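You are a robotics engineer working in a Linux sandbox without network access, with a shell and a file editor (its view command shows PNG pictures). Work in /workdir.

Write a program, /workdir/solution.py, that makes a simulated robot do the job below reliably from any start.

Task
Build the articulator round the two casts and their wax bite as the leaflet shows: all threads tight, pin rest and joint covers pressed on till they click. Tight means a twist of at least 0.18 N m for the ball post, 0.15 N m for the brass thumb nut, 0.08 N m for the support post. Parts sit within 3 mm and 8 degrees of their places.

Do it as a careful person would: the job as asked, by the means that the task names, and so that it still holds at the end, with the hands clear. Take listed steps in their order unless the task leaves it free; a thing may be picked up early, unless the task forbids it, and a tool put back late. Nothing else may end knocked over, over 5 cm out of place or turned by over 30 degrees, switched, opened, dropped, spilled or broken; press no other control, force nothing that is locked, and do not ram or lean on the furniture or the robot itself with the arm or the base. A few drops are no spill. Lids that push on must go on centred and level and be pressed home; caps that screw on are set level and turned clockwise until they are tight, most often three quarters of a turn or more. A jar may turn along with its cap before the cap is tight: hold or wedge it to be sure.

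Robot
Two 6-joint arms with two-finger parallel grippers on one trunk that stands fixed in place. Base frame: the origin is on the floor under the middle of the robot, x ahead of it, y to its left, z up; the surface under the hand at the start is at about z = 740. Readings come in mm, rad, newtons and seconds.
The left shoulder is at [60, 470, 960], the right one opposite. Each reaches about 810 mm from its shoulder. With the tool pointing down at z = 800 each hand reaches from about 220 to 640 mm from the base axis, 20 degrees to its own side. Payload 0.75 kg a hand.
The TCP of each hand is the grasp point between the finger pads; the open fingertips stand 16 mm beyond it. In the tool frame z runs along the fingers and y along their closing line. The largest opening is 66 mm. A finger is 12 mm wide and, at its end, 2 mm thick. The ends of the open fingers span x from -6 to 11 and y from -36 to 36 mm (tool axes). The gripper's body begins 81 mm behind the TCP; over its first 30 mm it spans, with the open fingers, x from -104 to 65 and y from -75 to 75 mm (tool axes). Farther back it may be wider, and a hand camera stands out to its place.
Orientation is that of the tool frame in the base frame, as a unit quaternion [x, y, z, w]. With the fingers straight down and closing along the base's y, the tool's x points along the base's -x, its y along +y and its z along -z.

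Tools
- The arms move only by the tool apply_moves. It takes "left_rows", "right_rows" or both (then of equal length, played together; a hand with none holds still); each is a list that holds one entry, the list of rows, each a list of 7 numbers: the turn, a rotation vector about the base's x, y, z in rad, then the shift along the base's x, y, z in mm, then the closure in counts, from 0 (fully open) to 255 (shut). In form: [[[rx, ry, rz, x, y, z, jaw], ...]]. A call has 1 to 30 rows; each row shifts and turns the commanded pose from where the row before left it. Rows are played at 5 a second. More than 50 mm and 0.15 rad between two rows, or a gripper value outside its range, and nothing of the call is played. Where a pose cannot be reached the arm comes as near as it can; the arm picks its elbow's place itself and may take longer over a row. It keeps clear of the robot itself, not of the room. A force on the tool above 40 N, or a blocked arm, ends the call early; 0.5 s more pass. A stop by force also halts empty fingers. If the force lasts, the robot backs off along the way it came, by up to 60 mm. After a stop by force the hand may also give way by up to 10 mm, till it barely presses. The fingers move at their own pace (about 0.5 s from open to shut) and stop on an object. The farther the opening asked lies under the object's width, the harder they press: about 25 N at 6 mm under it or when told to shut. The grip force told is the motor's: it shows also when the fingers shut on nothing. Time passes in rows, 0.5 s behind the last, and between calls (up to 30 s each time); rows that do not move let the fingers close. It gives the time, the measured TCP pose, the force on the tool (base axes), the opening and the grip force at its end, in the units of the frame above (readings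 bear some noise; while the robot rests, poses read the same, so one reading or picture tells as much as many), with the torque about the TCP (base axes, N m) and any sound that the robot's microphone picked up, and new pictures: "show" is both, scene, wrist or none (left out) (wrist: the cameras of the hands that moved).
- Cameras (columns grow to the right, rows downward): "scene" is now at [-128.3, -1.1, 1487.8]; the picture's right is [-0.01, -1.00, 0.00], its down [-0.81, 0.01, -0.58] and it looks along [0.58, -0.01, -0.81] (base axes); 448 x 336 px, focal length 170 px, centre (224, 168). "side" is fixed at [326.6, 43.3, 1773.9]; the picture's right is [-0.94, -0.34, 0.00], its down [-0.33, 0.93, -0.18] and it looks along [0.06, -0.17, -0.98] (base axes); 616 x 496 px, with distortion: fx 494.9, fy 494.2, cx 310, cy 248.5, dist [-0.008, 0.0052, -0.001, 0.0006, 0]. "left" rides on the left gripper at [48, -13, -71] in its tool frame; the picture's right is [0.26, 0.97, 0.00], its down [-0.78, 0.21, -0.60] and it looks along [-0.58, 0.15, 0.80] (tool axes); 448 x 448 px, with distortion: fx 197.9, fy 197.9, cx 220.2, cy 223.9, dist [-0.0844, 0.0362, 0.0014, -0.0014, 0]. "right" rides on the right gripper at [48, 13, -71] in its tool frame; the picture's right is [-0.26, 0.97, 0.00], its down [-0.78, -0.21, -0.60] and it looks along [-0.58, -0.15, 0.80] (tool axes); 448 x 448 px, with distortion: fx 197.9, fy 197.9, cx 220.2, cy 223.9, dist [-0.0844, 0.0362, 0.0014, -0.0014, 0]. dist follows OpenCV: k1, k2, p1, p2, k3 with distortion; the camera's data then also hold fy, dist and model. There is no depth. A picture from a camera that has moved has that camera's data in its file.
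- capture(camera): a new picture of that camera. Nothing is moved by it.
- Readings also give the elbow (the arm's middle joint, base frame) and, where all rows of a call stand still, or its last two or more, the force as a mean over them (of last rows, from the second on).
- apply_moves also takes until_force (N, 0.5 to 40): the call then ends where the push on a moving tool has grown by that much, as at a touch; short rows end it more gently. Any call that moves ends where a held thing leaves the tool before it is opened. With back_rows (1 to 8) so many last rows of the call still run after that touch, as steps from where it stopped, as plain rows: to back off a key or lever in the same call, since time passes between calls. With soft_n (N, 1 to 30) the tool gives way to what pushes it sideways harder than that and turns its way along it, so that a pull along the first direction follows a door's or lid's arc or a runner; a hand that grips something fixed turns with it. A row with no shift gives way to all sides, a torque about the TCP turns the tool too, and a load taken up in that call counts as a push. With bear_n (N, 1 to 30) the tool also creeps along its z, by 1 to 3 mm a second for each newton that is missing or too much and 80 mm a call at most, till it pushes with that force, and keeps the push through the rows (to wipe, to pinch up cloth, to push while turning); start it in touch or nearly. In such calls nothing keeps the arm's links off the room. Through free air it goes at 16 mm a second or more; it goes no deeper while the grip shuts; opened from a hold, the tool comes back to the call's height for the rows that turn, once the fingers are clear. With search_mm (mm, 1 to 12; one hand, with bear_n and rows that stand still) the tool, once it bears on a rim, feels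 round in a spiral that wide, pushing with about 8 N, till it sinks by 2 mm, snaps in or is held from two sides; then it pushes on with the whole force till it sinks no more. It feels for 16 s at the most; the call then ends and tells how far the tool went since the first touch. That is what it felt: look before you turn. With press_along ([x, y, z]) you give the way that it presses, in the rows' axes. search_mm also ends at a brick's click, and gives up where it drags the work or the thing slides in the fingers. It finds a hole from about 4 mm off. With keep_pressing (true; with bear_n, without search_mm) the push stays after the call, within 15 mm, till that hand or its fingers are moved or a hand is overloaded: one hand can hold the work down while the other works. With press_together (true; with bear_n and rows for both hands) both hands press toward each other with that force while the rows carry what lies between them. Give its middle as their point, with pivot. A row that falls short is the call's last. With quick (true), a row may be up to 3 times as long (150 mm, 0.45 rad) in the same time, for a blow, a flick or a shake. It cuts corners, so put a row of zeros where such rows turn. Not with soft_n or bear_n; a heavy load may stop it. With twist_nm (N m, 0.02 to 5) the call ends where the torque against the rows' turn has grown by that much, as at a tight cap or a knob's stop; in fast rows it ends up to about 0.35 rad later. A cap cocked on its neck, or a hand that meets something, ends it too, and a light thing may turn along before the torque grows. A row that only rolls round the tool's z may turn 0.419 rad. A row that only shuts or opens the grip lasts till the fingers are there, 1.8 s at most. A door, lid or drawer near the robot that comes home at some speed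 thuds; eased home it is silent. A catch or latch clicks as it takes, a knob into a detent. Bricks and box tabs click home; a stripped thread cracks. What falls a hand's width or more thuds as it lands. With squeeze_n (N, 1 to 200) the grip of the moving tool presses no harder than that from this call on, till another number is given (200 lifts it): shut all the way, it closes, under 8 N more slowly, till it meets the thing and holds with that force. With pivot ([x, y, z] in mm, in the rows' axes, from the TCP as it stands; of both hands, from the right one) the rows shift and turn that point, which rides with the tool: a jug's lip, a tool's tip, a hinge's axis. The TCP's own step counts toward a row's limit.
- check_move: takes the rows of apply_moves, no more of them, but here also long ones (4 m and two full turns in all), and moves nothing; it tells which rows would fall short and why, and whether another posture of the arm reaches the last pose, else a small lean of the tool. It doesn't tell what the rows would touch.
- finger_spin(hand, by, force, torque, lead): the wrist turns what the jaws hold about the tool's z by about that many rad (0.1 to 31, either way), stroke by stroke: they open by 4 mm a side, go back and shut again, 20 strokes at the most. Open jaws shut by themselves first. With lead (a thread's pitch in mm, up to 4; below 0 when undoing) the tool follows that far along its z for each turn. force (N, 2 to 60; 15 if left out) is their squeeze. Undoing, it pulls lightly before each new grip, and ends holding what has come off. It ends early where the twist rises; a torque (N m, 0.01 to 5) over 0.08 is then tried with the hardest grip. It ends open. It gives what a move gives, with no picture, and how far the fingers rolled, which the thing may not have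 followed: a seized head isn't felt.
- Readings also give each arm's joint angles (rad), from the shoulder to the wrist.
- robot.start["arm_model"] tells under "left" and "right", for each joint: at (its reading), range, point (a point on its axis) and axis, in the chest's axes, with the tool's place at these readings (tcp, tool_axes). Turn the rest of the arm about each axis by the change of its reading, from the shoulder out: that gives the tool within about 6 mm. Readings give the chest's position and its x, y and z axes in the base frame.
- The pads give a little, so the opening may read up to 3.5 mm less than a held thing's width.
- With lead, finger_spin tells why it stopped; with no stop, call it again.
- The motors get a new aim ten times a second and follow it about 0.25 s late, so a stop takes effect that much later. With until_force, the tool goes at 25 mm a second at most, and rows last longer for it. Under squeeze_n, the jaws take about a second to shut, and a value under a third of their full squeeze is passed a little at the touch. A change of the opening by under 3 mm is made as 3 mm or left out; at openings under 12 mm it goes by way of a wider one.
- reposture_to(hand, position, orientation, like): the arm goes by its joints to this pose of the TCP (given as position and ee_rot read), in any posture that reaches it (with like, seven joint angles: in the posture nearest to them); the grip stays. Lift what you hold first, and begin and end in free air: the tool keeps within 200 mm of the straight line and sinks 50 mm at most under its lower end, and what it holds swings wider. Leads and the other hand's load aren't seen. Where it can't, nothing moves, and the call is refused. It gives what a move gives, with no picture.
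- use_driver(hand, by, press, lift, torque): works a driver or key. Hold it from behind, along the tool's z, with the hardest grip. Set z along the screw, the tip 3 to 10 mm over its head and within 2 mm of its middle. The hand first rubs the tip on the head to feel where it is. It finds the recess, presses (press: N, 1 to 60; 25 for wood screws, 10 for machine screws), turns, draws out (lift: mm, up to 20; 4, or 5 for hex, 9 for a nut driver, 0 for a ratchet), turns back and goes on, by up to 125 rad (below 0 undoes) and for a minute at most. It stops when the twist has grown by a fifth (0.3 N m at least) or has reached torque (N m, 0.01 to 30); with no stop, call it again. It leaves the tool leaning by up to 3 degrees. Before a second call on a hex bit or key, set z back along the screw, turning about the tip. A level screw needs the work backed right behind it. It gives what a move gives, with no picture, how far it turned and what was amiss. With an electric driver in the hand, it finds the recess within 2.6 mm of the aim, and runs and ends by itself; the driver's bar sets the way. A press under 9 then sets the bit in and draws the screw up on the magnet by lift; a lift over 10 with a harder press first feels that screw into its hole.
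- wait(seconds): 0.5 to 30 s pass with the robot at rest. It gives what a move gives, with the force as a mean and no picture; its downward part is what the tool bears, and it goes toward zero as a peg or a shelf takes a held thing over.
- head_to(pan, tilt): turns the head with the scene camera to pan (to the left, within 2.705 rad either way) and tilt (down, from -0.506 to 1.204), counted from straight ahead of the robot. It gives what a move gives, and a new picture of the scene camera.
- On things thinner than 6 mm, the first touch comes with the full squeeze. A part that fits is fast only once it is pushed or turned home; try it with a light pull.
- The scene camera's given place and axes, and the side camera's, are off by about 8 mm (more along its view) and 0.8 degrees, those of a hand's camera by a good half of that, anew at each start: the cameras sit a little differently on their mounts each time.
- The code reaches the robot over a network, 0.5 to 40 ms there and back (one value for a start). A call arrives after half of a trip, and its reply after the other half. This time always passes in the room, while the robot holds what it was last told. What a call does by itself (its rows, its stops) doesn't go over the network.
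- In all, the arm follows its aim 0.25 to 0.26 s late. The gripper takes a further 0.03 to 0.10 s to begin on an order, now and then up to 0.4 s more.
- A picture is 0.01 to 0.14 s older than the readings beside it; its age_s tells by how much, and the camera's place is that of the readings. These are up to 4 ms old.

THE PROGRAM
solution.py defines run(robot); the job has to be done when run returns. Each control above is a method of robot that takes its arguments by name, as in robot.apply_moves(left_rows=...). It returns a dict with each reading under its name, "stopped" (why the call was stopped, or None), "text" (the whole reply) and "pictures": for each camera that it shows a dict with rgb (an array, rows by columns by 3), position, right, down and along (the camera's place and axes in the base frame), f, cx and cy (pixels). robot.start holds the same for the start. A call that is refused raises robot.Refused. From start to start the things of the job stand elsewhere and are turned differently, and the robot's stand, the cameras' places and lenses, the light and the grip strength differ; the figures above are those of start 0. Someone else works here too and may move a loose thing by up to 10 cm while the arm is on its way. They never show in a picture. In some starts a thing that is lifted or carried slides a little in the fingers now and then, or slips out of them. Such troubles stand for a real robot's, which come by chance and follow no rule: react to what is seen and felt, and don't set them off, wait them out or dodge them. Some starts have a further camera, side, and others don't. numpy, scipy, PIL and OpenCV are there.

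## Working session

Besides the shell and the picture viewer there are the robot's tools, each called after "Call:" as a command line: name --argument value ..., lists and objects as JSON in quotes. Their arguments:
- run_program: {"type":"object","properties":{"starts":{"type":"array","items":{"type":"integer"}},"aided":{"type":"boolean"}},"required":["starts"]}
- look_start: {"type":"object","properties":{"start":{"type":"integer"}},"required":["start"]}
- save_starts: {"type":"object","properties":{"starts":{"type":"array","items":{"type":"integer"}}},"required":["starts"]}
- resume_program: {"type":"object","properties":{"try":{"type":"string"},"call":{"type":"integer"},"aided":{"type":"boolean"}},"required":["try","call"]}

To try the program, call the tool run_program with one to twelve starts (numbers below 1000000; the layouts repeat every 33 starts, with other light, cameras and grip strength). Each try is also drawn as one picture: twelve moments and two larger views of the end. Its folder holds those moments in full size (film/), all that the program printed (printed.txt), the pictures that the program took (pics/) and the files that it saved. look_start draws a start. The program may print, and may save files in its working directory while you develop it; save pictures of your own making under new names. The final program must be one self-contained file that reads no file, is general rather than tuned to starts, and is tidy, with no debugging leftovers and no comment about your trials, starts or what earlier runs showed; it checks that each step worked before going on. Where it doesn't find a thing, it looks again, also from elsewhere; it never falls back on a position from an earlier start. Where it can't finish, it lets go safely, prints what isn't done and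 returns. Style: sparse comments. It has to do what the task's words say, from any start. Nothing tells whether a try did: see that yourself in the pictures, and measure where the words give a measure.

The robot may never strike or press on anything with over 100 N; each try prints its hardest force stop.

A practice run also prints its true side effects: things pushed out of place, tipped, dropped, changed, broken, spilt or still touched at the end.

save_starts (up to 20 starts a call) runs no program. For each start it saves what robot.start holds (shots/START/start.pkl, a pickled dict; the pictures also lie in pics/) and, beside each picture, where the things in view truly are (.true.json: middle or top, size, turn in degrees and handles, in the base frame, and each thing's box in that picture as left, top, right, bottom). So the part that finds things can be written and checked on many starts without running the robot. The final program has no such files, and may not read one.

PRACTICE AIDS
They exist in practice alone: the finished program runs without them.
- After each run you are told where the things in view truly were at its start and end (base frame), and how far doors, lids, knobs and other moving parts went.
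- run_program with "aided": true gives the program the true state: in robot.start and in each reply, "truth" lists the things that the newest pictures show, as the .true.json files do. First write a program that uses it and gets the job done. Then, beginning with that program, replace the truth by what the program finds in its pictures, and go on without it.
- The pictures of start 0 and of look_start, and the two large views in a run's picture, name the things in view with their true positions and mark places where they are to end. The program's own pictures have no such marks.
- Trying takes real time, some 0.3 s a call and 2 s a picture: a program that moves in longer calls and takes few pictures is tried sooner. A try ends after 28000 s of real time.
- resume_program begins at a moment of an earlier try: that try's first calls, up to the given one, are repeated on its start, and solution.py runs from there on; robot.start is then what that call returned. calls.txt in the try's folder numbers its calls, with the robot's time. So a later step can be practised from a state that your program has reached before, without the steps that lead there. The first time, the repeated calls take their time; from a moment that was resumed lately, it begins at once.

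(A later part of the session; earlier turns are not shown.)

```bash
cd /workdir; cat src/g_finder.py src/j_handling.py
```

```text
# ---------------------------------------------------------------- finding parts

# What gives a part away: its colours, their middle and their area. Then how many turns and which tilts to try,
# and the least marks for a find: outline found, colour overlap, share in view, bench round it, no foreign colour.
Sign = namedtuple('Sign', 'colours middle area turns tilts marks', defaults=[1, [0], (0.65, 0.6, 0.6, 0.45, 0.8)])
BRASS, STEEL = ['brass', 'yellow'], ['white', 'black']
SIGNS = {
    'green': Sign(['green'], (0, 0, 8), 2500), 'red': Sign(['red'], (0, 0, 7), 2400),
    'rest': Sign(['orange'], (0, 0, 9), 1100), 'upper': Sign(['sky'], (0, 2, 18), 2900, 24),
    'lower': Sign(BRASS, (0, 2, 11), 2900, 24), 'wax': Sign(['pink'], (0, -3, 6), 1700, 24),
    'base': Sign(['blue'], (0, 14, 10), 12500, 120), 'bar': Sign(['blue'], (0, 0, 7), 3800, 60),
    'arm': Sign(['blue'], (0, 27, 6), 7500, 120),
    'plaster': Sign(['white'], (0, 2, 12), 2700, 24, marks=(0.52, 0.68, 0.8, 0.6, 0.9)),
    'nut': Sign(BRASS, (0, 0, 7), 800), 'ball': Sign(BRASS, (0, 0, 9), 650), 'cover': Sign(['black'], (0, 0, 8), 700),
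    'pin': Sign(['red'], (0, 0, 121), 350, marks=(0.6, 0.55, 0.8, 0, 0.8)),
    'pillar': Sign(['black'], (0, 0, 70), 55, marks=(0.62, 0.35, 0.9, 0.1, 0.85)),
    'support': Sign(['black'], (0, 0, 38), 110, marks=(0.62, 0.3, 0.9, 0.75, 0.9)),
}
LYING = {kind: SIGNS[kind]._replace(turns=24, tilts=[90]) for kind in ('rest', 'nut', 'cover')}
LYING.update(ball=Sign(BRASS, (0, 0, 10), 600, 24, [90, 112]),
             pin=Sign(['red'], (0, 0, 121), 350, 120, [87], (0.5, 0.5, 0.6, 0, 0.7)),
             pillar=Sign(STEEL, (0, 0, 35), 1200, 48, [90], (0.5, 0.18, 0.65, 0.5, 0.8)),
             support=Sign(STEEL, (0, 0, 18), 450, 24, [90], (0.55, 0.35, 0.8, 0.4, 0.8)))
LYING.update({kind: SIGNS[kind]._replace(area=2000, turns=24, tilts=tilts) for kind, tilts in dict(
    green=[180, 169, 90], red=[138, 90], lower=[180, -112, -90],
    plaster=[180, 167, -167, -90], upper=[180, 167, -167, -69, -90]).items()})
BUILT_BASE = Sign(['orange'], (0, NOSE_Y, 24), 1100, 120)
COUNTS = {kind: 2 if kind in ('plaster', 'ball', 'cover', 'pillar') else 1 for kind in SIGNS}
HOLDER_FLOOR = 6.0
PLAIN = ['table', 'blue', 'sky', 'green', 'red', 'orange', 'pink', 'yellow', 'brass', 'white', 'black']


def resting(shape, yaw, tilt, floor=TABLE):
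    """The pose over the origin in which a part, tilted about its x, touches the floor."""
    R = rot(Z * yaw) @ rot(X * tilt)
    return pose(R, Z * (floor - (shape.corners @ R[2]).min()))


class Finder:
    """Finds parts on the bench in one view and adds them to the belief."""

    def __init__(self, view):
        self.view, self.belief, self.picture = view, view.belief, view.picture
        columns, rows = self.picture.size
        self.rays = self.picture.rays(np.mgrid[:rows, :columns][::-1].transpose(1, 2, 0)).reshape(rows, columns, 3)
        hands = cast(view.scene()[len(self.belief.bodies):], self.rays[::2, ::2].reshape(-1, 3))[3] >= 0
        hands = cv2.resize(hands.reshape(rows // 2, -1).astype(np.uint8), (columns, rows))
        self.hidden = cv2.dilate(hands, np.ones((3, 3))) > 0
        ground = self.ground(self.rays, TABLE)[..., :2]
        bench = ((ground > BENCH[0] + 60) & (ground < BENCH[1] - 110)).all(-1) & ~self.hidden
        colours = self.picture.soft - np.median(self.picture.soft[bench if bench.sum() > 500 else ~self.hidden], 0)
        self.brightness, index = colours[..., 0], np.array([COLOUR_INDEX[name] for name in PLAIN])
        cost = [(((colours - COLOURS[i]) / COLOUR_SPREADS[i]) ** 2).sum(-1) + 2 * np.log(COLOUR_SPREADS[i]).sum()
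                for i in index]
        self.colour = np.where(self.hidden, COLOUR_INDEX['hand'], index[np.argmin(cost, 0)])

    def ground(self, rays, height):
        camera = self.view.camera
        way = rays @ camera[:3, :3].T
        return camera[:3, 3] + way * ((height - camera[2, 3]) / np.minimum(way[..., 2], -1e-3))[..., None]

    def bench(self):
        """Which cells of the bench grid are bench top, going by this view and by what is known."""
        points = carry(inv(self.view.camera), np.pad(BENCH_GRID, ((0, 0), (0, 0), (0, 1)), constant_values=TABLE))
        pixels = self.picture.project(points)
        bare = cv2.erode(np.float32(self.colour == COLOUR_INDEX['table']), np.ones((3, 3)))
        seen = (self.picture.sample(pixels, bare) > 0.99) & self.picture.inside(pixels) & (points[..., 2] < 400)
        closed = cv2.morphologyEx(np.uint8(seen | self.belief.bench), cv2.MORPH_CLOSE, np.ones((13, 13)), borderValue=0)
        return (closed > 0) & (BENCH_GRID[..., 0] < LEAFLET_X)

    def size_ratio(self, sign, ray, pixels):
        """How large a patch along this ray is against the sign's area; zero off the bench."""
        place = self.ground(ray, TABLE + (10 if sign.tilts[0] else sign.middle[2]))
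        scale = carry(inv(self.view.camera), place)[2] / self.picture.focal[0]
        on_bench = (place[:2] > BENCH[0]).all() and (place[:2] < BENCH[1]).all() and 0.2 < scale < 1.7
        return on_bench * pixels * scale ** 2 / sign.area

    def blobs(self, sign):
        """Patches of a sign's colours that no known part explains, each with the ray through its middle."""
        mask = np.isin(self.colour, [COLOUR_INDEX[name] for name in sign.colours]).astype(np.uint8)
        if sign.colours == STEEL and mask.any():
            holders = [(shape, inv(self.view.camera) @ T) for shape, T in self.belief.holders]
            mask[mask > 0] = cast(holders, self.rays[mask > 0])[3] < 0
        mask = cv2.morphologyEx(mask, cv2.MORPH_OPEN, np.ones((2, 2)))
        _, labels, stats, centres = cv2.connectedComponentsWithStats(mask)
        known = self.view.scene()
        for number in np.flatnonzero(stats[1:, 4] >= 12) + 1:
            if not 0.35 < self.size_ratio(sign, self.picture.rays(centres[number])[0], stats[number, 4]) < 12:
                continue
            blob = labels == number
            blob[labels == number] = cast(known, self.rays[blob])[3] < 0
            if blob.sum() > 0.15 * stats[number, 4]:
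                ray = self.picture.rays(np.argwhere(blob).mean(0)[::-1])[0]
                if (0.35 if blob.sum() > 0.5 * stats[number, 4] else 0.6) < self.size_ratio(sign, ray, blob.sum()) < 3.2:
                    yield blob, ray

    def floor(self, kind, sign, ray):
        """The height of what the part stands on: the bench, or its holder."""
        place = self.ground(ray, TABLE + HOLDER_FLOOR + sign.middle[2])
        gaps = [np.linalg.norm((T[:3, 3] - place)[:2]) for _, T in self.belief.holders]
        return TABLE + HOLDER_FLOOR * (kind in HOLDERS and not sign.tilts[0] and min(gaps, default=0) < 20)

    def plans(self, kind, sign, blob, ray):
        """Poses worth trying: a flat part's plan is matched to the blob, others are turned on the spot."""
        yaws = np.arange(sign.turns) * (np.pi if kind == 'bar' else 2 * np.pi) / sign.turns - np.pi / 2
        if sign.colours != ['blue']:
            poses = [resting(SHAPES[kind], yaw, tilt * DEG, self.floor(kind, sign, ray))
                     for yaw, tilt in product(yaws, sign.tilts)]
            return [pose(p=self.ground(ray, carry(T, sign.middle)[2]) - carry(T, sign.middle)) @ T for T in poses]
        grid = self.ground(ray, TABLE + sign.middle[2]) + 2 * np.mgrid[:1, -90:91, -90:91][::-1, 0].transpose(1, 2, 0)
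        pixels = self.picture.project(carry(inv(self.view.camera), grid))
        evidence = self.picture.sample(pixels, np.where(self.hidden, 0, blob * 2 - 1.0)) * self.picture.inside(pixels, 0)
        found = []
        for yaw in yaws:
            T, plan = turn(Z, yaw) @ pose(p=np.negative(sign.middle)), np.zeros((121, 121), np.float32)
            for solid in SHAPES[kind].solids:
                cv2.fillConvexPoly(plan, cv2.convexHull(np.int32(carry(T, solid.corners)[:, :2] * 8 + 960)), 1, 8, 4)
            _, score, _, at = cv2.minMaxLoc(cv2.matchTemplate(np.float32(evidence), plan, cv2.TM_CCORR))
            found.append((score, pose(p=grid[at[1] + 60, at[0] + 60]) @ T))
        return [T for _, T in sorted(found, key=lambda entry: -entry[0])[:5]]

    def best_pose(self, kind, sign, blob, ray):
        camera, hands = self.view.camera, self.view.scene()[len(self.belief.bodies):]
        best = 0, None
        for T in self.plans(kind, sign, blob, ray):
            place = carry(T, sign.middle)
            reach = int(np.clip(40 * SHAPES[kind].high[0] / carry(inv(camera), place)[2], 6 if sign.tilts[0] else 3, 8))
            shifts = np.mgrid[-reach:reach + 1, -reach:reach + 1].reshape(2, -1).T
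            edges = Edges(self.picture, [(SHAPES[kind], inv(camera) @ T)] + hands, [0])
            if len(edges.owner) >= 10:
                score = edges.search(shifts)
                if score.max() > best[0]:
                    pixel = self.picture.project(carry(inv(camera), place)) + shifts[score.argmax()]
                    best = score.max(), pose(p=self.ground(self.picture.rays(pixel)[0], place[2]) - place) @ T
        return best

    def agreement(self, body, sign, blob):
        """Overlap of the blob with the body's colour, share in view, share of bench round it, share of its own colours."""
        scene = self.view.scene()
        corners = self.picture.project(carry(scene[self.belief.bodies.index(body)][1], body.shape.corners))
        low, high = np.clip([corners.min(0) - 8, corners.max(0) + 9], 0, self.picture.size).astype(int)
        box = np.s_[low[1]:high[1], low[0]:high[0]]
        size = self.colour[box].shape
        if not min(size):
            return 0, 0, 0, 0
        _, colour, _, owner = cast(scene, self.rays[box].reshape(-1, 3))
        own = (owner == self.belief.bodies.index(body)).reshape(size)
        names = sign.colours + ['hole'] * (body.kind == 'pillar') + ['steel'] * (sign.colours == STEEL)
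        drawn = own & np.isin(colour, [COLOUR_INDEX[name] for name in names]).reshape(size)
        overlap = (drawn & blob[box]).sum() / max(drawn.sum() + (blob.sum() - (own & blob[box]).sum()), 1)
        inside = self.picture.inside(corners, 0)
        seen = inside.sum() - self.hidden[tuple(corners[inside].astype(int).T[::-1])].sum()
        ring = cv2.dilate(np.uint8(own), np.ones((13, 13))) > cv2.dilate(np.uint8(own), np.ones((5, 5)))
        ring &= (owner < 0).reshape(size)
        dull = [COLOUR_INDEX[name] for name in names + ['table', 'white', 'black', 'hand']]
        foreign = (own & ~np.isin(self.colour[box], dull)).sum() / max(own.sum(), 1)
        bench = (self.colour[box][ring] == COLOUR_INDEX['table']).sum() / max(ring.sum(), 1)
        if DEBUG and own.any(): print('   shine', np.percentile(self.brightness[box][own], (10, 50, 90)), np.median(self.brightness[box][ring]))
        if sign.colours == STEEL and own.any() and ring.any():  # Unlike a shadow, steel has a highlight.
            overlap *= np.percentile(self.brightness[box][own], 90) > np.median(self.brightness[box][ring]) + 0.12
        return overlap, seen / len(corners), bench, 1 - foreign

    def try_out(self, kind, sign, T, blob):
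        """Adds a part at this pose to the belief and fits it. Returns it with its marks."""
        body = Body(kind, T)
        self.belief.add(body, spread(2, 1.5, 4, 8) if sign.tilts[0] else spread(2, 0.1, 0.1, 8))
        self.tie_to_camera(body)
        self.view.settle([body], 5)
        return body, np.r_[body.fit or 0, self.agreement(body, sign, blob)]

    def find(self, kind, fallen):
        """Adds the most convincing new part of this kind to the belief and returns it, or None."""
        passed, before = [], self.belief.state()
        for sign in (SIGNS[kind], LYING[kind]) if fallen else (SIGNS[kind],):
            for blob, ray in self.blobs(sign):
                score, T = self.best_pose(kind, sign, blob, ray)
                if score > 0.3 and (not sign.tilts[0] or self.bench()[cells(carry(T, sign.middle))]):
                    body, marks = self.try_out(kind, sign, T, blob)
                    if DEBUG: print('   try', kind, np.round(body.pose[:2, 3]), round(np.arccos(body.pose[2, 2]) / DEG), round(score, 2), marks)
                    self.belief.remove(body)
                    self.belief.restore(before)
                    if (marks > sign.marks).all():
                        passed.append((score + fallen * marks[:2].sum(), sign, T, blob))
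        return self.try_out(kind, *max(passed, key=itemgetter(0))[1:])[0] if passed else None

    def wrong_way(self, body, earlier):
        """Whether a part with like ends lies the other way round: by a cap's dark hollow, or by how it lay earlier."""
        T, radius, height = inv(self.view.camera) @ body.pose, body.shape.high[0], body.shape.height
        facing = -unit(T[:3, 3]) @ T[:3, 2]
        if body.kind not in CAPS or abs(facing) < 0.35:
            return (body.kind in CAPS or abs(body.pose[2, 2]) < 0.5) and body.pose[:3, 2] @ earlier[:3, 2] < 0
        rings = [np.c_[circle(r, n=20), np.full(20, height * (facing > 0))] for r in (3.5, radius - 2)]
        middle, rim = np.median(self.picture.sample(self.picture.project(carry(T, rings)), self.picture.soft[..., 0]), 1)
        return (rim - middle > 0.2) == (facing > 0)

    def find_built(self, base):
        """Looks for a base that has parts on it, by its pin rest."""
        for blob, ray in list(self.blobs(BUILT_BASE)):
            before, (score, T) = self.belief.state(), self.best_pose('base', BUILT_BASE, blob, ray)
            if base.lost and score > 0.15:
                self.belief.reset(base, Bench, T, spread(1, 0.1, 0.1, 1))
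                self.tie_to_camera(base)
                self.view.recover(base)
                if base.lost:
                    self.belief.restore(before)

    def find_missing(self):
        """Looks for every kind of which a part is unknown or lost. A find takes the nearest lost one's place."""
        for body in self.belief.bodies:
            if body.lost and any(other.parent is body for other in self.belief.bodies):
                self.find_built(body)
        for kind, count in COUNTS.items():
            while True:
                own = [body for body in self.belief.bodies if body.kind == kind]
                lost = [body for body in own if body.lost and not isinstance(body.parent, Arm)]
                new = self.find(kind, any(body.fallen for body in lost)) if lost or len(own) < count else None
                if new is None:
                    break
                lost.sort(key=lambda body: np.linalg.norm(between(body.pose, new.pose)[:3]))
                if len(own) == count or (lost and np.linalg.norm(between(lost[0].pose, new.pose)[:3]) < 20):
                    if lost[0].fallen and kind in (*CAPS, 'plaster') and self.wrong_way(new, lost[0].pose):
                        new.local = new.local @ shift(z=17) @ turn(Y, np.pi)
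                    self.belief.replace(lost[0], new)

    def tie_to_camera(self, body):
        """A new body's place on the bench is only as sure as the camera that saw it."""
        ray = body.pose[:3, 3] - self.view.camera[:3, 3]
        slide = np.zeros((6, 6))
        slide[[0, 1, 5], [0, 1, 5]] = 1
        slide[:2, 2] = -ray[:2] / ray[2]
        F = np.eye(len(self.belief.P))
        F[body.slot] -= slide @ self.belief.relative(body, self.view.arm, Bench.pose)
        F[np.ix_(body.slot, body.slot)] = np.eye(6)
        self.belief.P = F @ self.belief.P @ F.T


DEBUG = False


# ---------------------------------------------------------------- picking up and putting down

SURVEY = [('right', 360, -480, 0, 0), ('right', 520, -450, 0, 0), ('right', 570, -400, 0, 25), ('right', 490, -190, 0, 20),
          ('right', 400, -150, 0, 0), ('left', 390, 110, 0, 0), ('left', 500, 150, 0, 15)]
MORE_VIEWS = [('right', x, y, yaw, 10) for yaw in (-50, 50) for x, y in ((330, -400), (500, -540), (530, -330), (420, -160))]
MORE_VIEWS += [('left', x, y, -45, 20) for x, y in ((330, 0), (480, 40), (500, 260), (350, 260))] + [('left', 410, 360, 0, 0)]
LIGHT_GRIP, FULL_GRIP = 4, 200
LEAST_LIFT = {'pillar': 45, 'pin': 60}


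class Handling(Rig):
    def note(self, *a):
        pass

    def give_way(self, arm):
        """Parks the other arm before this one sets to work."""
        for other in self.arms.values():
            if other is not arm and other.held is None and way_length(other.pose, PARKED[other.side]) > 40:
                other.jaw = 0
                self.travel(other, PARKED[other.side], look=False)

    def complete(self):
        kinds = [body.kind for body in self.belief.bodies if not body.lost]
        return all(kinds.count(kind) == count for kind, count in COUNTS.items())

    def look_from(self, side, x, y, yaw, lean):
        arm = self.arms[side]
        self.give_way(arm)
        arm.jaw = 0
        return self.search(self.travel(arm, pose(downward(yaw * DEG, lean * DEG), (x, y, TABLE + 210))))

    def survey(self):
        for side in ('right', 'left'):
            arm = self.arms[side]
            arm.mount = fit_mount(arm.mount, [(Picture(self.reply['pictures'][side]), arm.width)])
        self.belief.bench = self.search(self.look(self.arms['right'])).bench()
        for view in SURVEY + MORE_VIEWS:
            if view in SURVEY or not self.complete():
                self.belief.bench = self.look_from(*view).bench()
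        if not self.complete():
            raise Trouble('some parts were not found')
        self.belief.holders = [(HOLDERS[body.kind], shift(*body.pose[:2, 3], TABLE))
                               for body in self.belief.bodies if body.kind in HOLDERS]

    def seek(self, body, most=None):
        """Looks round until a lost part is found again, beginning near its last place. Tells whether it was."""
        near = sorted(SURVEY + MORE_VIEWS, key=lambda view: np.linalg.norm(body.pose[:2, 3] - view[1:3]))
        for view in near[:most]:
            if body.lost:
                self.look_from(*view)
        return not body.lost

    def look_over(self, place):
        """Looks again round a place, in case a part has been moved there."""
        for view in sorted(SURVEY, key=lambda view: np.linalg.norm(place - view[1:3]))[:3]:
            self.look_from(*view)
        for body in self.belief.bodies:
            if np.linalg.norm(body.pose[:2, 3] - place) < 300:
                self.seek(body, 3)

    def locate(self, body):
        if not self.seek(body):
            body.fallen = body.kind in LYING
            raise Trouble(f'the {body.kind} was not found again')

    def examine(self, body):
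        """Looks from close by at a part that has fallen, to see which way up it is."""
        for swing in (0, 0.8, -0.8):
            self.locate(body)
            middle = carry(body.pose, Z * body.shape.height / 2)
            arm = min(self.arms.values(), key=lambda arm: np.linalg.norm(middle - SHOULDER[arm.side]))
            x, y, _ = middle - SHOULDER[arm.side]
            R = downward(np.arctan2(y, x), np.clip(np.hypot(x, y) - 500, 0, 160) / 4 * DEG) @ rot(Z * swing)
            T, points = pose(R, middle - 70 * R[:, 2]), Planner(self.belief, None).points
            arm.jaw = 0
            while self.room(arm, self.raised(arm, T, 0), points) < 18:
                T = T @ shift(z=-10)
            self.give_way(arm)
            view = self.travel(arm, self.raised(arm, T, 0))
            body.lost = True
            self.search(view)
            self.note('examined', arm, body, np.arccos(body.pose[2, 2]) / DEG, body.lost)
            if not body.lost:
                return
        self.locate(body)

    def pick(self, body, choose, lift=30):
        """Takes hold of a part by the plan that `choose` makes for it as it then stands."""
        for _ in range(5):
            self.locate(body)
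            plan, planned, ground = choose(), body.pose, body.parent
            if plan is None:
                return None
            arm = plan.arm
            self.give_way(arm)
            arm.jaw = jaw_for(min(plan.handle.width + 16, OPEN))
            view = self.travel(arm, self.raised(arm, shift(z=40) @ planned @ plan.grip, 0))
            self.search(view)
            if body.parent is not Bench and body.fit is not None and body.fit < body.least_fit / 2:
                view.recover(body)
                if body.lost:
                    body.fallen = body.kind in LYING
                    raise Trouble(f'the {body.kind} is not where it was left')
            view.spin(body)
            self.note('hover', arm, body)
            if body.lost or way_length(planned, body.pose) > 40 or np.linalg.norm(between(planned, body.pose)[:3]) > 8:
                continue
            if self.grasp(plan, body) and (not lift or self.lift(arm, max(lift, LEAST_LIFT.get(body.kind, 0)), ground)):
                return plan
        raise Trouble(f'the {body.kind} could not be gripped')

    def lift(self, arm, height, ground):
        """Lifts the gripped part. One that has slid too far to clear its holder is set back. Tells whether it is held."""
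        body, start = arm.held, arm.pose
        self.belief.loosen(body, spread(0.1, 0.1, 0.3, 0.3))
        self.belief.swing(body, 2 * (body.kind in HOLDERS))
        self.go(arm, shift(z=height) @ start, pace=8, last=2, look=True).spin(body, 0.3)
        self.note('lifted', arm, body, body.lost)
        if body.lost and body.kind in HOLDERS and not body.fallen:
            self.set_jaws(arm, 0, squeeze_n=LIGHT_GRIP)
            self.go(arm, start, pace=3, last=2, free=False)
            self.release(arm, ground)
        return arm.held is body

    def grasp(self, plan, body):
        arm = plan.arm
        self.go(arm, shift(z=min(body.shape.height - plan.handle.tips + 5, 20)) @ body.pose @ plan.grip, look=True)
        for tolerance in (0.7, 0.9, 1.2, 1.6, 2.2):
            if body.lost:
                break
            self.go(arm, body.pose @ plan.grip, pace=6, look=True)
            miss = between(arm.pose, body.pose @ plan.grip)
            self.note('aim', arm, body, miss)
            if not body.lost and np.linalg.norm(miss[:3] * (1, 1, 0.6)) < tolerance * (1 if body.kind in SCREWED else 1.6):
                self.set_jaws(arm, 0, look=True, squeeze_n=LIGHT_GRIP if body.kind == 'wax' else FULL_GRIP)
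                self.belief.loosen(body, spread(0.7, 0.05, 0.15, 1.5))
                self.look(arm)
                self.note('shut', arm, body)
                if abs(arm.width + 1.5 - plan.handle.width) < 4.5:
                    body.home = body.pose if body.parent is Bench and not body.fallen else body.home
                    self.belief.hand_over(body, arm, spread(0.05, 0.05, 0.1, 0.1))
                    arm.held = body
                    return True
                self.set_jaws(arm, min(plan.handle.width + 16, OPEN))
                break
        self.go(arm, shift(z=40) @ arm.pose, last=4, look=True)
        return False

    def tool_for(self, body, goal, height=0.0):
        return shift(z=height) @ goal @ inv(body.local)

    def release(self, arm, onto, rise=45):
        """Opens the hand, rises and looks at what it has left there."""
        body, arm.held = arm.held, None
        self.belief.hand_over(body, onto, spread(0.6, 1.0, 1.0, 1.5))
        if onto is Bench and body.pose[2, 3] < TABLE + 4:
            level = pose(rot(Z * yaw_of(body.pose)), [*body.pose[:2, 3], TABLE])
            self.belief.expect(body, Bench, level, spread(9, 0.1, 0.1, 9))
        self.set_jaws(arm, min(arm.width + 12, OPEN))
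        return self.go(arm, self.raised(arm, shift(z=rise) @ arm.pose, 0), last=4, look=True)

    def put_down(self, arm, goal):
        body = arm.held
        socket = goal[2, 3] > TABLE + 3
        self.travel(arm, self.tool_for(body, goal, 50 if socket else 14))
        self.go(arm, self.tool_for(body, goal, 44 if socket else 4), pace=5, last=1)
        self.go(arm, self.tool_for(body, goal, -3), pace=2, last=2, free=False)
        self.note('down', arm, body)
        self.release(arm, Bench)
        self.note('left', arm, body)

    def spare_place(self, arm):
        """Where to leave the held part: where it came from, but a pillar on the bench rather than on its narrow peg."""
        body, planner = arm.held, Planner(self.belief, arm.held)
        for _, spot in planner.free_spots(self.belief.bench, NOWHERE) if body.kind == 'pillar' else ():
            if plan := planner.plan(arm, [(0, inv(body.local), np.eye(4))], spot):
                return spot @ plan.spin
        return body.home

    def tow(self, arm, way):
        """Slides the held part over the bench through these poses."""
        body, path = arm.held, []
        for A, B in zip(way, way[1:]):
            path += self.straight(arm, self.tool_for(body, A), self.tool_for(body, B), 7, 7)
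        self.belief.loosen(body, spread(1, 0.5, 0.5))
        self.belief.swing(body, 4, body.local[:3, 2])
        self.follow(arm, path, free=False)
        self.release(arm, Bench).recover(body)
        self.note('tow', arm, body)

    def staging(self, body, seat, keep_clear=NOWHERE, also=()):
        """A plan that takes a part to a free spot, from which the right arm can bring it to its seat."""
        planner, later, right = Planner(self.belief, body), Planner(self.belief, body, also=also), self.arms['right']
        picks = {arm: planner.picks(arm, body.pose) for arm in self.arms.values()}
        found = []
        for cost, spot in planner.free_spots(self.belief.bench, keep_clear):
            if len(found) >= 8:
                break
            if np.linalg.norm((spot[:3, 3] - SHOULDER['right'])[:2]) > (560 if body.kind in SCREWED else 640):
                continue
            plans = [plan for arm in picks if (plan := planner.plan(arm, picks[arm], spot))]
            onward = plans and later.plan(right, later.picks(right, spot, body.kind in SCREWED), seat)
            if onward:
                plan = min(plans, key=itemgetter(0))
                found.append(plan._replace(cost=cost + plan.cost + 2 * onward.cost, way=[spot @ plan.spin]))
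        return min(found, key=itemgetter(0), default=None)

    def stage(self, body, *arguments):
        """Takes a part to a free spot. Tells whether it could."""
        plan = self.pick(body, lambda: self.staging(body, *arguments))
        if plan:
            self.put_down(plan.arm, plan.way[-1])
        return bool(plan)
```

```bash
cd /workdir; cat src/k_job.py | sed -n 1,330p
```

```text
# ---------------------------------------------------------------- the job

# In the leaflet's order: the part, what guides it, its place on the base and its way down once it has entered.
Step = namedtuple('Step', 'kind on seat entry')
STEPS = [Step(kind, on, shift(x, y, z), entry) for kind, on, x, y, z, entry in [
    ('rest', 'base', 0, NOSE_Y, 14.6, 8.5),
    ('pillar', 'base', -ROD_X, ROD_Y, 14.6, 93.5), ('pillar', 'base', ROD_X, ROD_Y, 14.6, 93.5),
    ('bar', 'base', 0, ROD_Y, 84.6, 23.5),
    ('ball', 'base', -ROD_X, ROD_Y, 97, 11), ('ball', 'base', ROD_X, ROD_Y, 97, 11),
    ('green', 'base', 0, 0, 15, 5), ('plaster', 'green', 0, 0, 25, 5), ('lower', 'plaster', 0, 0, 42, 5),
    ('wax', 'lower', 0, -1.2, 61.5, 5), ('upper', 'lower', 0, 0, 69, 5), ('plaster', 'upper', 0, 0, 93, 5),
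    ('red', 'plaster', 0, 0, 110, 5), ('arm', 'base', 0, 0, 120, 22),
    ('nut', 'red', 0, 0, 130, 12), ('support', 'arm', 0, ROD_Y, 130, 9), ('pin', 'arm', 0, NOSE_Y, 31, 109),
    ('cover', 'arm', -ROD_X, ROD_Y, 130, 6), ('cover', 'arm', ROD_X, ROD_Y, 130, 6)]]
TWISTS = {'ball': 0.18, 'nut': 0.15, 'support': 0.08}
STROKE_STOPS = {'ball': 0.076, 'nut': 0.12, 'support': 0.12}
PITCH, ROLL_STIFFNESS, ROLL_FRICTION = 1.25, 12.5, 0.045
STACK_BEARING, STACK_CREEP = 15, 3 * DEG  # Pressed with this force, the stack of casts turns little with the nut.
PROUD = {'rest': 2.5, 'cover': 2.5, 'ball': 4, 'nut': 7.2, 'support': 4}
STACK = ('green', 'plaster', 'lower', 'wax', 'upper', 'red')
FRAME = ('rest', 'pillar', 'bar', 'ball')
LEVERS = {'bar': 55, 'arm': 70, 'wax': 25, 'upper': 25, 'green': 12, 'plaster': 12, 'lower': 12, 'red': 12}
BASE_HULL = Solid('blue', mirrored([(24, -85), (72, 49), (72, 81)]), -999, 999)
THREAD_REACH, NOSE_REACH = 565, 680


def seat_of(body):
    return next(step.seat for step in STEPS if step.kind == body.kind)


def reaches(T):
    """For a base at pose T: from the right shoulder to the farthest thread, and from the left one to the nose."""
    threads = carry(T, [(-ROD_X, ROD_Y, 0), (ROD_X, ROD_Y, 0), (0, 0, 0)]) - SHOULDER['right']
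    return np.hypot(*threads.T[:2]).max(), np.hypot(*(carry(T, (0, NOSE_Y, 0)) - SHOULDER['left'])[:2])


def trailer_way(start, first, length, last, axle=shift(y=57)):
    """Poses of a part that is swung by its nose, drawn straight and swung again, none of which twists the grip."""
    way = [start]
    for swing, draw in ((first, 0), (0, length), (last, 0)):
        count = int(np.ceil(abs(swing) / 0.2 + draw / 40))
        for _ in range(count):
            way.append(way[-1] @ axle @ turn(Z, swing / count) @ shift(y=-draw / count) @ inv(axle))
    return way


class Job(Handling):
    def __init__(self, robot):
        super().__init__(robot)
        self.seated, self.doubts = {}, []

    def part(self, kind):
        return next(body for body in self.belief.bodies if body.kind == kind)

    @property
    def base(self):
        return self.part('base')

    def last_seated(self, kind):
        return [body for body in self.seated if body.kind == kind][-1]

    def loose(self, kind=None):
        return [body for body in self.belief.bodies if body not in (self.base, *self.seated) and kind in (None, body.kind)]

    @staticmethod
    def base_gap(way, points):
        """How near each point comes to the base on its way, with more room asked round its rods at the end."""
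        gaps = [(carry(inv(T), points) @ BASE_HULL.normals.T - BASE_HULL.offsets).max(1) for T in way[1:]]
        rods = carry(way[-1], [(-ROD_X, ROD_Y, 0), (ROD_X, ROD_Y, 0)])
        return np.min(gaps + [np.linalg.norm((points - rod)[:, :2], axis=1) - 40 for rod in rods], 0)

    def on_bench(self, points):
        return cv2.dilate(np.uint8(self.belief.bench), np.ones((5, 5)))[cells(points)].all()

    def in_the_way(self, way, margin=14):
        return [body for body in self.loose() if self.base_gap(way, carry(body.pose, body.shape.cloud[::9])).min() < margin]

    def walled_in(self, frame, T):
        """The parts that would be hard to grip once the frame stands at pose T."""
        def cost(body, also):
            picks = Planner(self.belief, body, also=also, skip=self.belief.bodies).picks(self.arms['right'], body.pose, body.kind in SCREWED)
            return min((pick[0] for pick in picks), default=99)

        near = [body for body in self.loose() if np.linalg.norm((body.pose - T)[:2, 3]) < 240 and body.kind != 'arm']
        return [body for body in near if cost(body, frame) > cost(body, []) + 3.5]

    def base_way(self):
        """The way for the base to a place in reach of both arms, that disturbs the fewest parts."""
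        found = []
        for first, length, last in product(range(-20, 21, 10), range(0, 241, 20), range(-40, 11, 10)):
            way = trailer_way(self.base.pose, first * DEG, length, last * DEG)
            threads, nose = reaches(way[-1])
            if threads < THREAD_REACH - 12 and nose < NOSE_REACH - 20 and self.on_bench(carry(way[-1], BASE_HULL.corners)):
                blocking = sum(1 if body.kind == 'ball' else 2 for body in self.in_the_way(way))
                found.append((blocking + max(nose - 590, 0) / 50 + length / 300 + (abs(first) + abs(last)) / 80, way))
        if not found:
            raise Trouble('no place for the base')
        return min(found, key=itemgetter(0))[1]

    def clear_way(self, way):
        """Takes away the parts that the base would push, or wall in at the end of its way."""
        def blocking():
            return self.in_the_way(way) or self.walled_in(frame, way[-1])

        grid = np.pad(BENCH_GRID.reshape(-1, 2), ((0, 0), (0, 1)))
        keep_clear = grid[self.base_gap(way, grid) < 14, :2]
        frame = [carry(way[-1] @ step.seat, SHAPES[step.kind].cloud) for step in STEPS[:6]]
        frame.append(carry(way[-1], self.base.shape.cloud))
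        for _ in range(10):
            if not blocking():
                self.look_over(way[len(way) // 2][:2, 3])
            if not (parts := blocking()):
                break
            if not self.stage(parts[0], way[-1] @ seat_of(parts[0]), keep_clear, frame):
                self.make_room(parts[0], keep_clear, frame)

    def place_base(self):
        """Draws the base by its pin rest to where the right arm can stand upright over every thread."""
        def choose():
            planner = Planner(self.belief, rest)
            return planner.plan(right, planner.picks(right, rest.pose), way[-1] @ rest.local)

        base, rest, right = self.base, self.part('rest'), self.arms['right']
        for _ in range(6):
            if 'pop' in self.heard or rest not in self.seated:
                self.seated.pop(rest, None)
                self.fit(STEPS[0])
            if (np.array(reaches(base.pose)) < (THREAD_REACH, NOSE_REACH)).all():
                return
            way = self.base_way()
            self.note('base goal', None, None, way[-1][:2, 3], yaw_of(way[-1]) / DEG, [b.kind for b in self.in_the_way(way)])
            self.clear_way(way)
            if self.pick(rest, choose, lift=0) is None:
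                break
            if self.in_the_way(way, 5) or np.linalg.norm((base.pose - way[0])[:3, 3]) > 15:
                self.release(right, base)
                self.belief.expect(rest, base, self.seated[rest], spread(0.6, 0.2, 0.2, 90))
                continue
            self.belief.hand_over(rest, base, spread())
            self.belief.hand_over(base, right, spread())
            right.held = base
            self.tow(right, [base.pose] + way[1:])
            self.locate(base)
        raise Trouble('the base is out of reach')

    def towing(self, body, seat):
        """A plan that draws the upper arm by its boss to where the right hand can take it by its middle."""
        boss, middle, right = Planner(self.belief, body, ARM_BOSS), Planner(self.belief, body), self.arms['right']
        picks = {arm: boss.picks(arm, body.pose) for arm in self.arms.values()}
        others, found = cKDTree(middle.points[:, :2]), []
        for first, length, last in product(range(-30, 61, 15), range(0, 211, 30), range(0, 61, 20)):
            way = trailer_way(body.pose, first * DEG, length, last * DEG)
            swept = np.vstack([carry(T, body.shape.cloud[::11]) for T in way[-1:] + way[1:]])
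            if others.query(swept[:, :2])[0].min() > 14 and self.on_bench(carry(way[-1], body.shape.corners)):
                if onward := middle.plan(right, middle.picks(right, way[-1]), seat):
                    found.append((onward.cost + length / 150 + (abs(first) + last) / 60, way))
        for _, way in sorted(found, key=itemgetter(0)):
            plans = filter(None, (boss.plan(arm, picks[arm], way[-1]) for arm in picks))
            if plans := [plan for plan in plans if all(boss.cost(plan.arm, T @ plan.grip, 40) < np.inf for T in way)]:
                return min(plans, key=itemgetter(0))._replace(way=way)
        return None

    def draw_near(self, body, seat):
        plan = self.pick(body, lambda: self.towing(body, seat), lift=0)
        if plan:
            self.tow(plan.arm, [body.pose] + plan.way[1:])
        return bool(plan)

    def make_room(self, body, keep_clear=NOWHERE, also=()):
        """Takes away the nearest neighbour of a part that the fingers can't get at."""
        def distance(other):
            return np.linalg.norm((other.pose - body.pose)[:2, 3])

        for other in sorted(self.loose(), key=distance)[1:4]:
            around = np.vstack([keep_clear, *(circle(r, *body.pose[:2, 3]) for r in np.arange(35, distance(other) + 45, 20))])
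            if other.kind not in HOLDERS and not other.fallen and distance(other) < 160:
                if self.stage(other, self.base.pose @ seat_of(other), around, also):
                    return
        raise Trouble(f'the {body.kind} cannot be got at')

    def stand_up(self, body):
        """Turns a part that has fallen upright again."""
        def choose():
            ends = [Handle(0, 0, body.shape.height, 1)] * int(body.shape.height < 45)
            plans = (Righting(self.belief, body, handle).next_move() for handle in [None, *ends])
            return next(filter(None, plans), None)

        for _ in range(8):
            self.examine(body)
            if body.pose[2, 2] > 0.97:
                body.fallen = False
                return
            if plan := self.pick(body, choose, lift=45):
                self.put_down(plan.arm, plan.way[-1])
            else:
                self.make_room(body)
        raise Trouble(f'the {body.kind} could not be stood up again')

    def fetch(self, step, body):
        """Takes the part for a step in hand, by way of a free spot where no grip suits both ends."""
        def choose():
            planner, upright = Planner(self.belief, body), step.kind in SCREWED
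            plans = [planner.plan(arm, planner.picks(arm, body.pose, upright), self.base.pose @ step.seat, step.entry + 20)
                     for arm in self.arms.values()]
            return min(filter(None, plans), key=itemgetter(0), default=None)

        for _ in range(5):
            if plan := self.pick(body, choose, lift=step.entry + 15 if body.parent is self.base else 45):
                return plan
            seat = self.base.pose @ step.seat
            if not (step.kind == 'arm' and self.draw_near(body, seat) or self.stage(body, seat)):
                self.make_room(body)
        raise Trouble(f'the {step.kind} is out of reach')

    def goal(self, step, spin):
        """Where the part belongs, going by where the part that guides it has come to sit."""
        if step.on == 'base':
            return self.base.pose @ step.seat @ spin
        guide = self.last_seated(step.on)
        T = guide.pose @ inv(self.seated[guide]) @ step.seat @ spin
        return pose(rot(Z * yaw_of(T)), carry(T, Z * step.entry) - Z * step.entry) if step.kind == 'pin' else T

    def offset(self, body, goal):
        """How far the part is off its goal: sideways at its worst point, and upward."""
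        miss = between(goal, body.pose)
        return np.linalg.norm(miss[:2]) + abs(miss[5]) * LEVERS.get(body.kind, 0), miss[2]

    def steer(self, arm, step, spin, height, lookers=(), **options):
        """Moves the held part to this height over its seat. Tells how far aside and how high it then is."""
        body = arm.held
        self.go(arm, self.tool_for(body, self.goal(step, spin), height), **options)
        for looker in lookers:
            self.look(looker)
        self.note('over' if options.get('look') or lookers else 'in', arm, body, *self.offset(body, self.goal(step, spin)), float(height))
        if body.lost or self.base.lost:
            raise Trouble(f'lost sight of the {body.kind} over its seat')
        return self.offset(body, self.goal(step, spin))

    def sink(self, arm, step, spin, ledge):
        """Lets the part down past a ledge till it is home or rests on something. Returns its height."""
        proud = PROUD.get(step.kind, 0)
        depths = {max(depth, proud - 4.5) for depth in (ledge - 3.5, ledge - 7, *np.arange(ledge - 13, -13, -8))}
        for depth in sorted(depths, reverse=True):
            _, height = self.steer(arm, step, spin, depth, pace=1.5 if depth > ledge - 14 else 3, last=1.5, free=False)
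            if step.kind == 'pillar' and step.entry - 18 < height < step.entry - 8:
                self.set_jaws(arm, 0, squeeze_n=LIGHT_GRIP)  # Held lightly, it lines itself up with its rod.
            sliding = step.kind in ('pillar', 'pin') and height < step.entry - 8
            if height < proud + 0.8 or height > depth + (12 if sliding else 3.6 if depth < ledge - 4 else 6):
                break
        return height

    def insert(self, arm, step, spin):
        """Lets the held part down onto its seat. Where it catches, it is lifted and aimed anew, a little aside."""
        body, ledge, proud = arm.held, step.entry, PROUD.get(step.kind, 0)
        self.travel(arm, self.tool_for(body, self.goal(step, spin), ledge + 18))
        for attempt, degrees in enumerate((0, 0, 1.5, -1.5, 0, 0, 3, -3, 0)):
            free, reach = ledge == step.entry, max(attempt - 1, 0) ** 0.5
            twist = degrees * DEG * (1 if step.kind in STACK else 0.15)
            aim = spin @ pose(rot(Z * twist), rot(Z * 2.4 * attempt) @ X * 0.45 * reach)
            for tolerance in (0.5, 0.6, 0.7, 0.85, 1.0, 1.3)[:None if free else 2]:
                if self.steer(arm, step, aim, ledge + 5, pace=5, look=True, free=free)[0] < tolerance:
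                    break
            height = self.sink(arm, step, aim, ledge)
            if height < proud + min(3, (step.entry - proud) / 2):
                return
            ledge = step.entry if height > step.entry - 4 or attempt % 3 == 2 else height
            self.belief.loosen(body, spread(0.3, 0.7, 0.3, 0.5))
            self.belief.swing(body, 1 * (step.kind == 'pillar'))
            self.shake(0.25)
            self.steer(arm, step, aim, ledge + 9 if ledge == step.entry else ledge + 4, pace=5, last=2, free=False)
            if step.kind in BOSSES:
                self.belief.loosen(body, spread(spin=1.5))
                self.look(arm).spin(body, 0.3)
        if step.kind == 'red':
            body.local, body.home = body.local @ turn(Z, np.pi / 2), body.home @ turn(Z, np.pi / 2)
        raise Trouble(f'the {step.kind} would not go on')

    def watch(self, worker, goal, height):
        """Brings the idle hand's camera beside a hole at that height over a goal, clear of the other hand's way down."""
        arm = next(arm for arm in self.arms.values() if arm is not worker)
        hand = [carry(self.tool_for(worker.held, goal, lift), HAND_CLOUD) for lift in range(0, height + 40, 15)]
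        points, mouth = np.vstack([Planner(self.belief, None).points, *hand]), carry(goal, Z * height)
        outward = unit((mouth - SHOULDER[arm.side]) * (1, 1, 0))
        arm.jaw = 0
        for distance, lean in product(range(60, 260, 10), (30, 20, 10)):
            T = pose(downward(np.arctan2(outward[1], outward[0]), lean * DEG), mouth - distance * outward)
            if (q := arm.joints_at(T)) is not None and (q > JOINT_MIN + 0.1).all() and self.room(arm, T, points) > 22:
                self.travel(arm, T, look=False)
                return [arm]
        return []

    def feed(self, arm, step, spin):
        """Lets the pin in by short steps, watched from two sides, for the upper arm tips under a light push."""
        body, guide = arm.held, self.last_seated(step.on)
        self.travel(arm, self.tool_for(body, self.goal(step, spin), step.entry + 26))
        watchers = self.watch(arm, self.goal(step, spin), step.entry)
        for _ in range(6):
            self.belief.swing(body, 2)
            self.belief.swing(body, 1, np.cross(Y, body.local[:3, 2]))
            aim = step.entry + 19
            while aim > step.entry - 24:
                self.belief.loosen(guide, spread(0.3, 0.2, 0.6, 0.3) * (aim < step.entry + 4))
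                aside, height = self.steer(arm, step, spin, aim, [*watchers, arm], pace=2, free=aim > step.entry)
                self.note('guide', None, guide)
                if tilt_of(guide.pose) > 1.7 * DEG or aim < step.entry + 2 and (aside > 4 or height > aim + 6):
                    break
                aim -= 0.4 if aside > 1.5 and 3 < aim - step.entry < 8 else 3
            else:
                self.set_jaws(arm, 0, squeeze_n=LIGHT_GRIP)
                if self.sink(arm, step, spin, height) < 4:
                    return
                self.set_jaws(arm, 0, squeeze_n=FULL_GRIP)
            self.steer(arm, step, spin, step.entry + 24, pace=3, last=2, free=False)
            self.belief.loosen(guide, spread(0.5, 1, 2, 0.5))
        raise Trouble('the pin would not go in')

    def over(self, arm, body, height):
        """The upright tool pose, turned as the hand now is, with the fingertips this high on the part's axis."""
        R = downward(yaw_of(arm.pose @ turn(Y, np.pi)))
        return pose(R, carry(body.pose, (0, 0, height)) - R @ FINGERTIPS)

    def twist(self, arm):
        """The clockwise torque on the tool, from the reading and from the wrist's lag, less the wrist's friction."""
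        told = self.reply[arm.side + '_ft_torque'][2]
        if arm.command is not None:
            told = (told + ROLL_STIFFNESS * wrap((joints_for(arm.side, arm.command) - arm.q)[5])) / 2
        return told - ROLL_FRICTION
```

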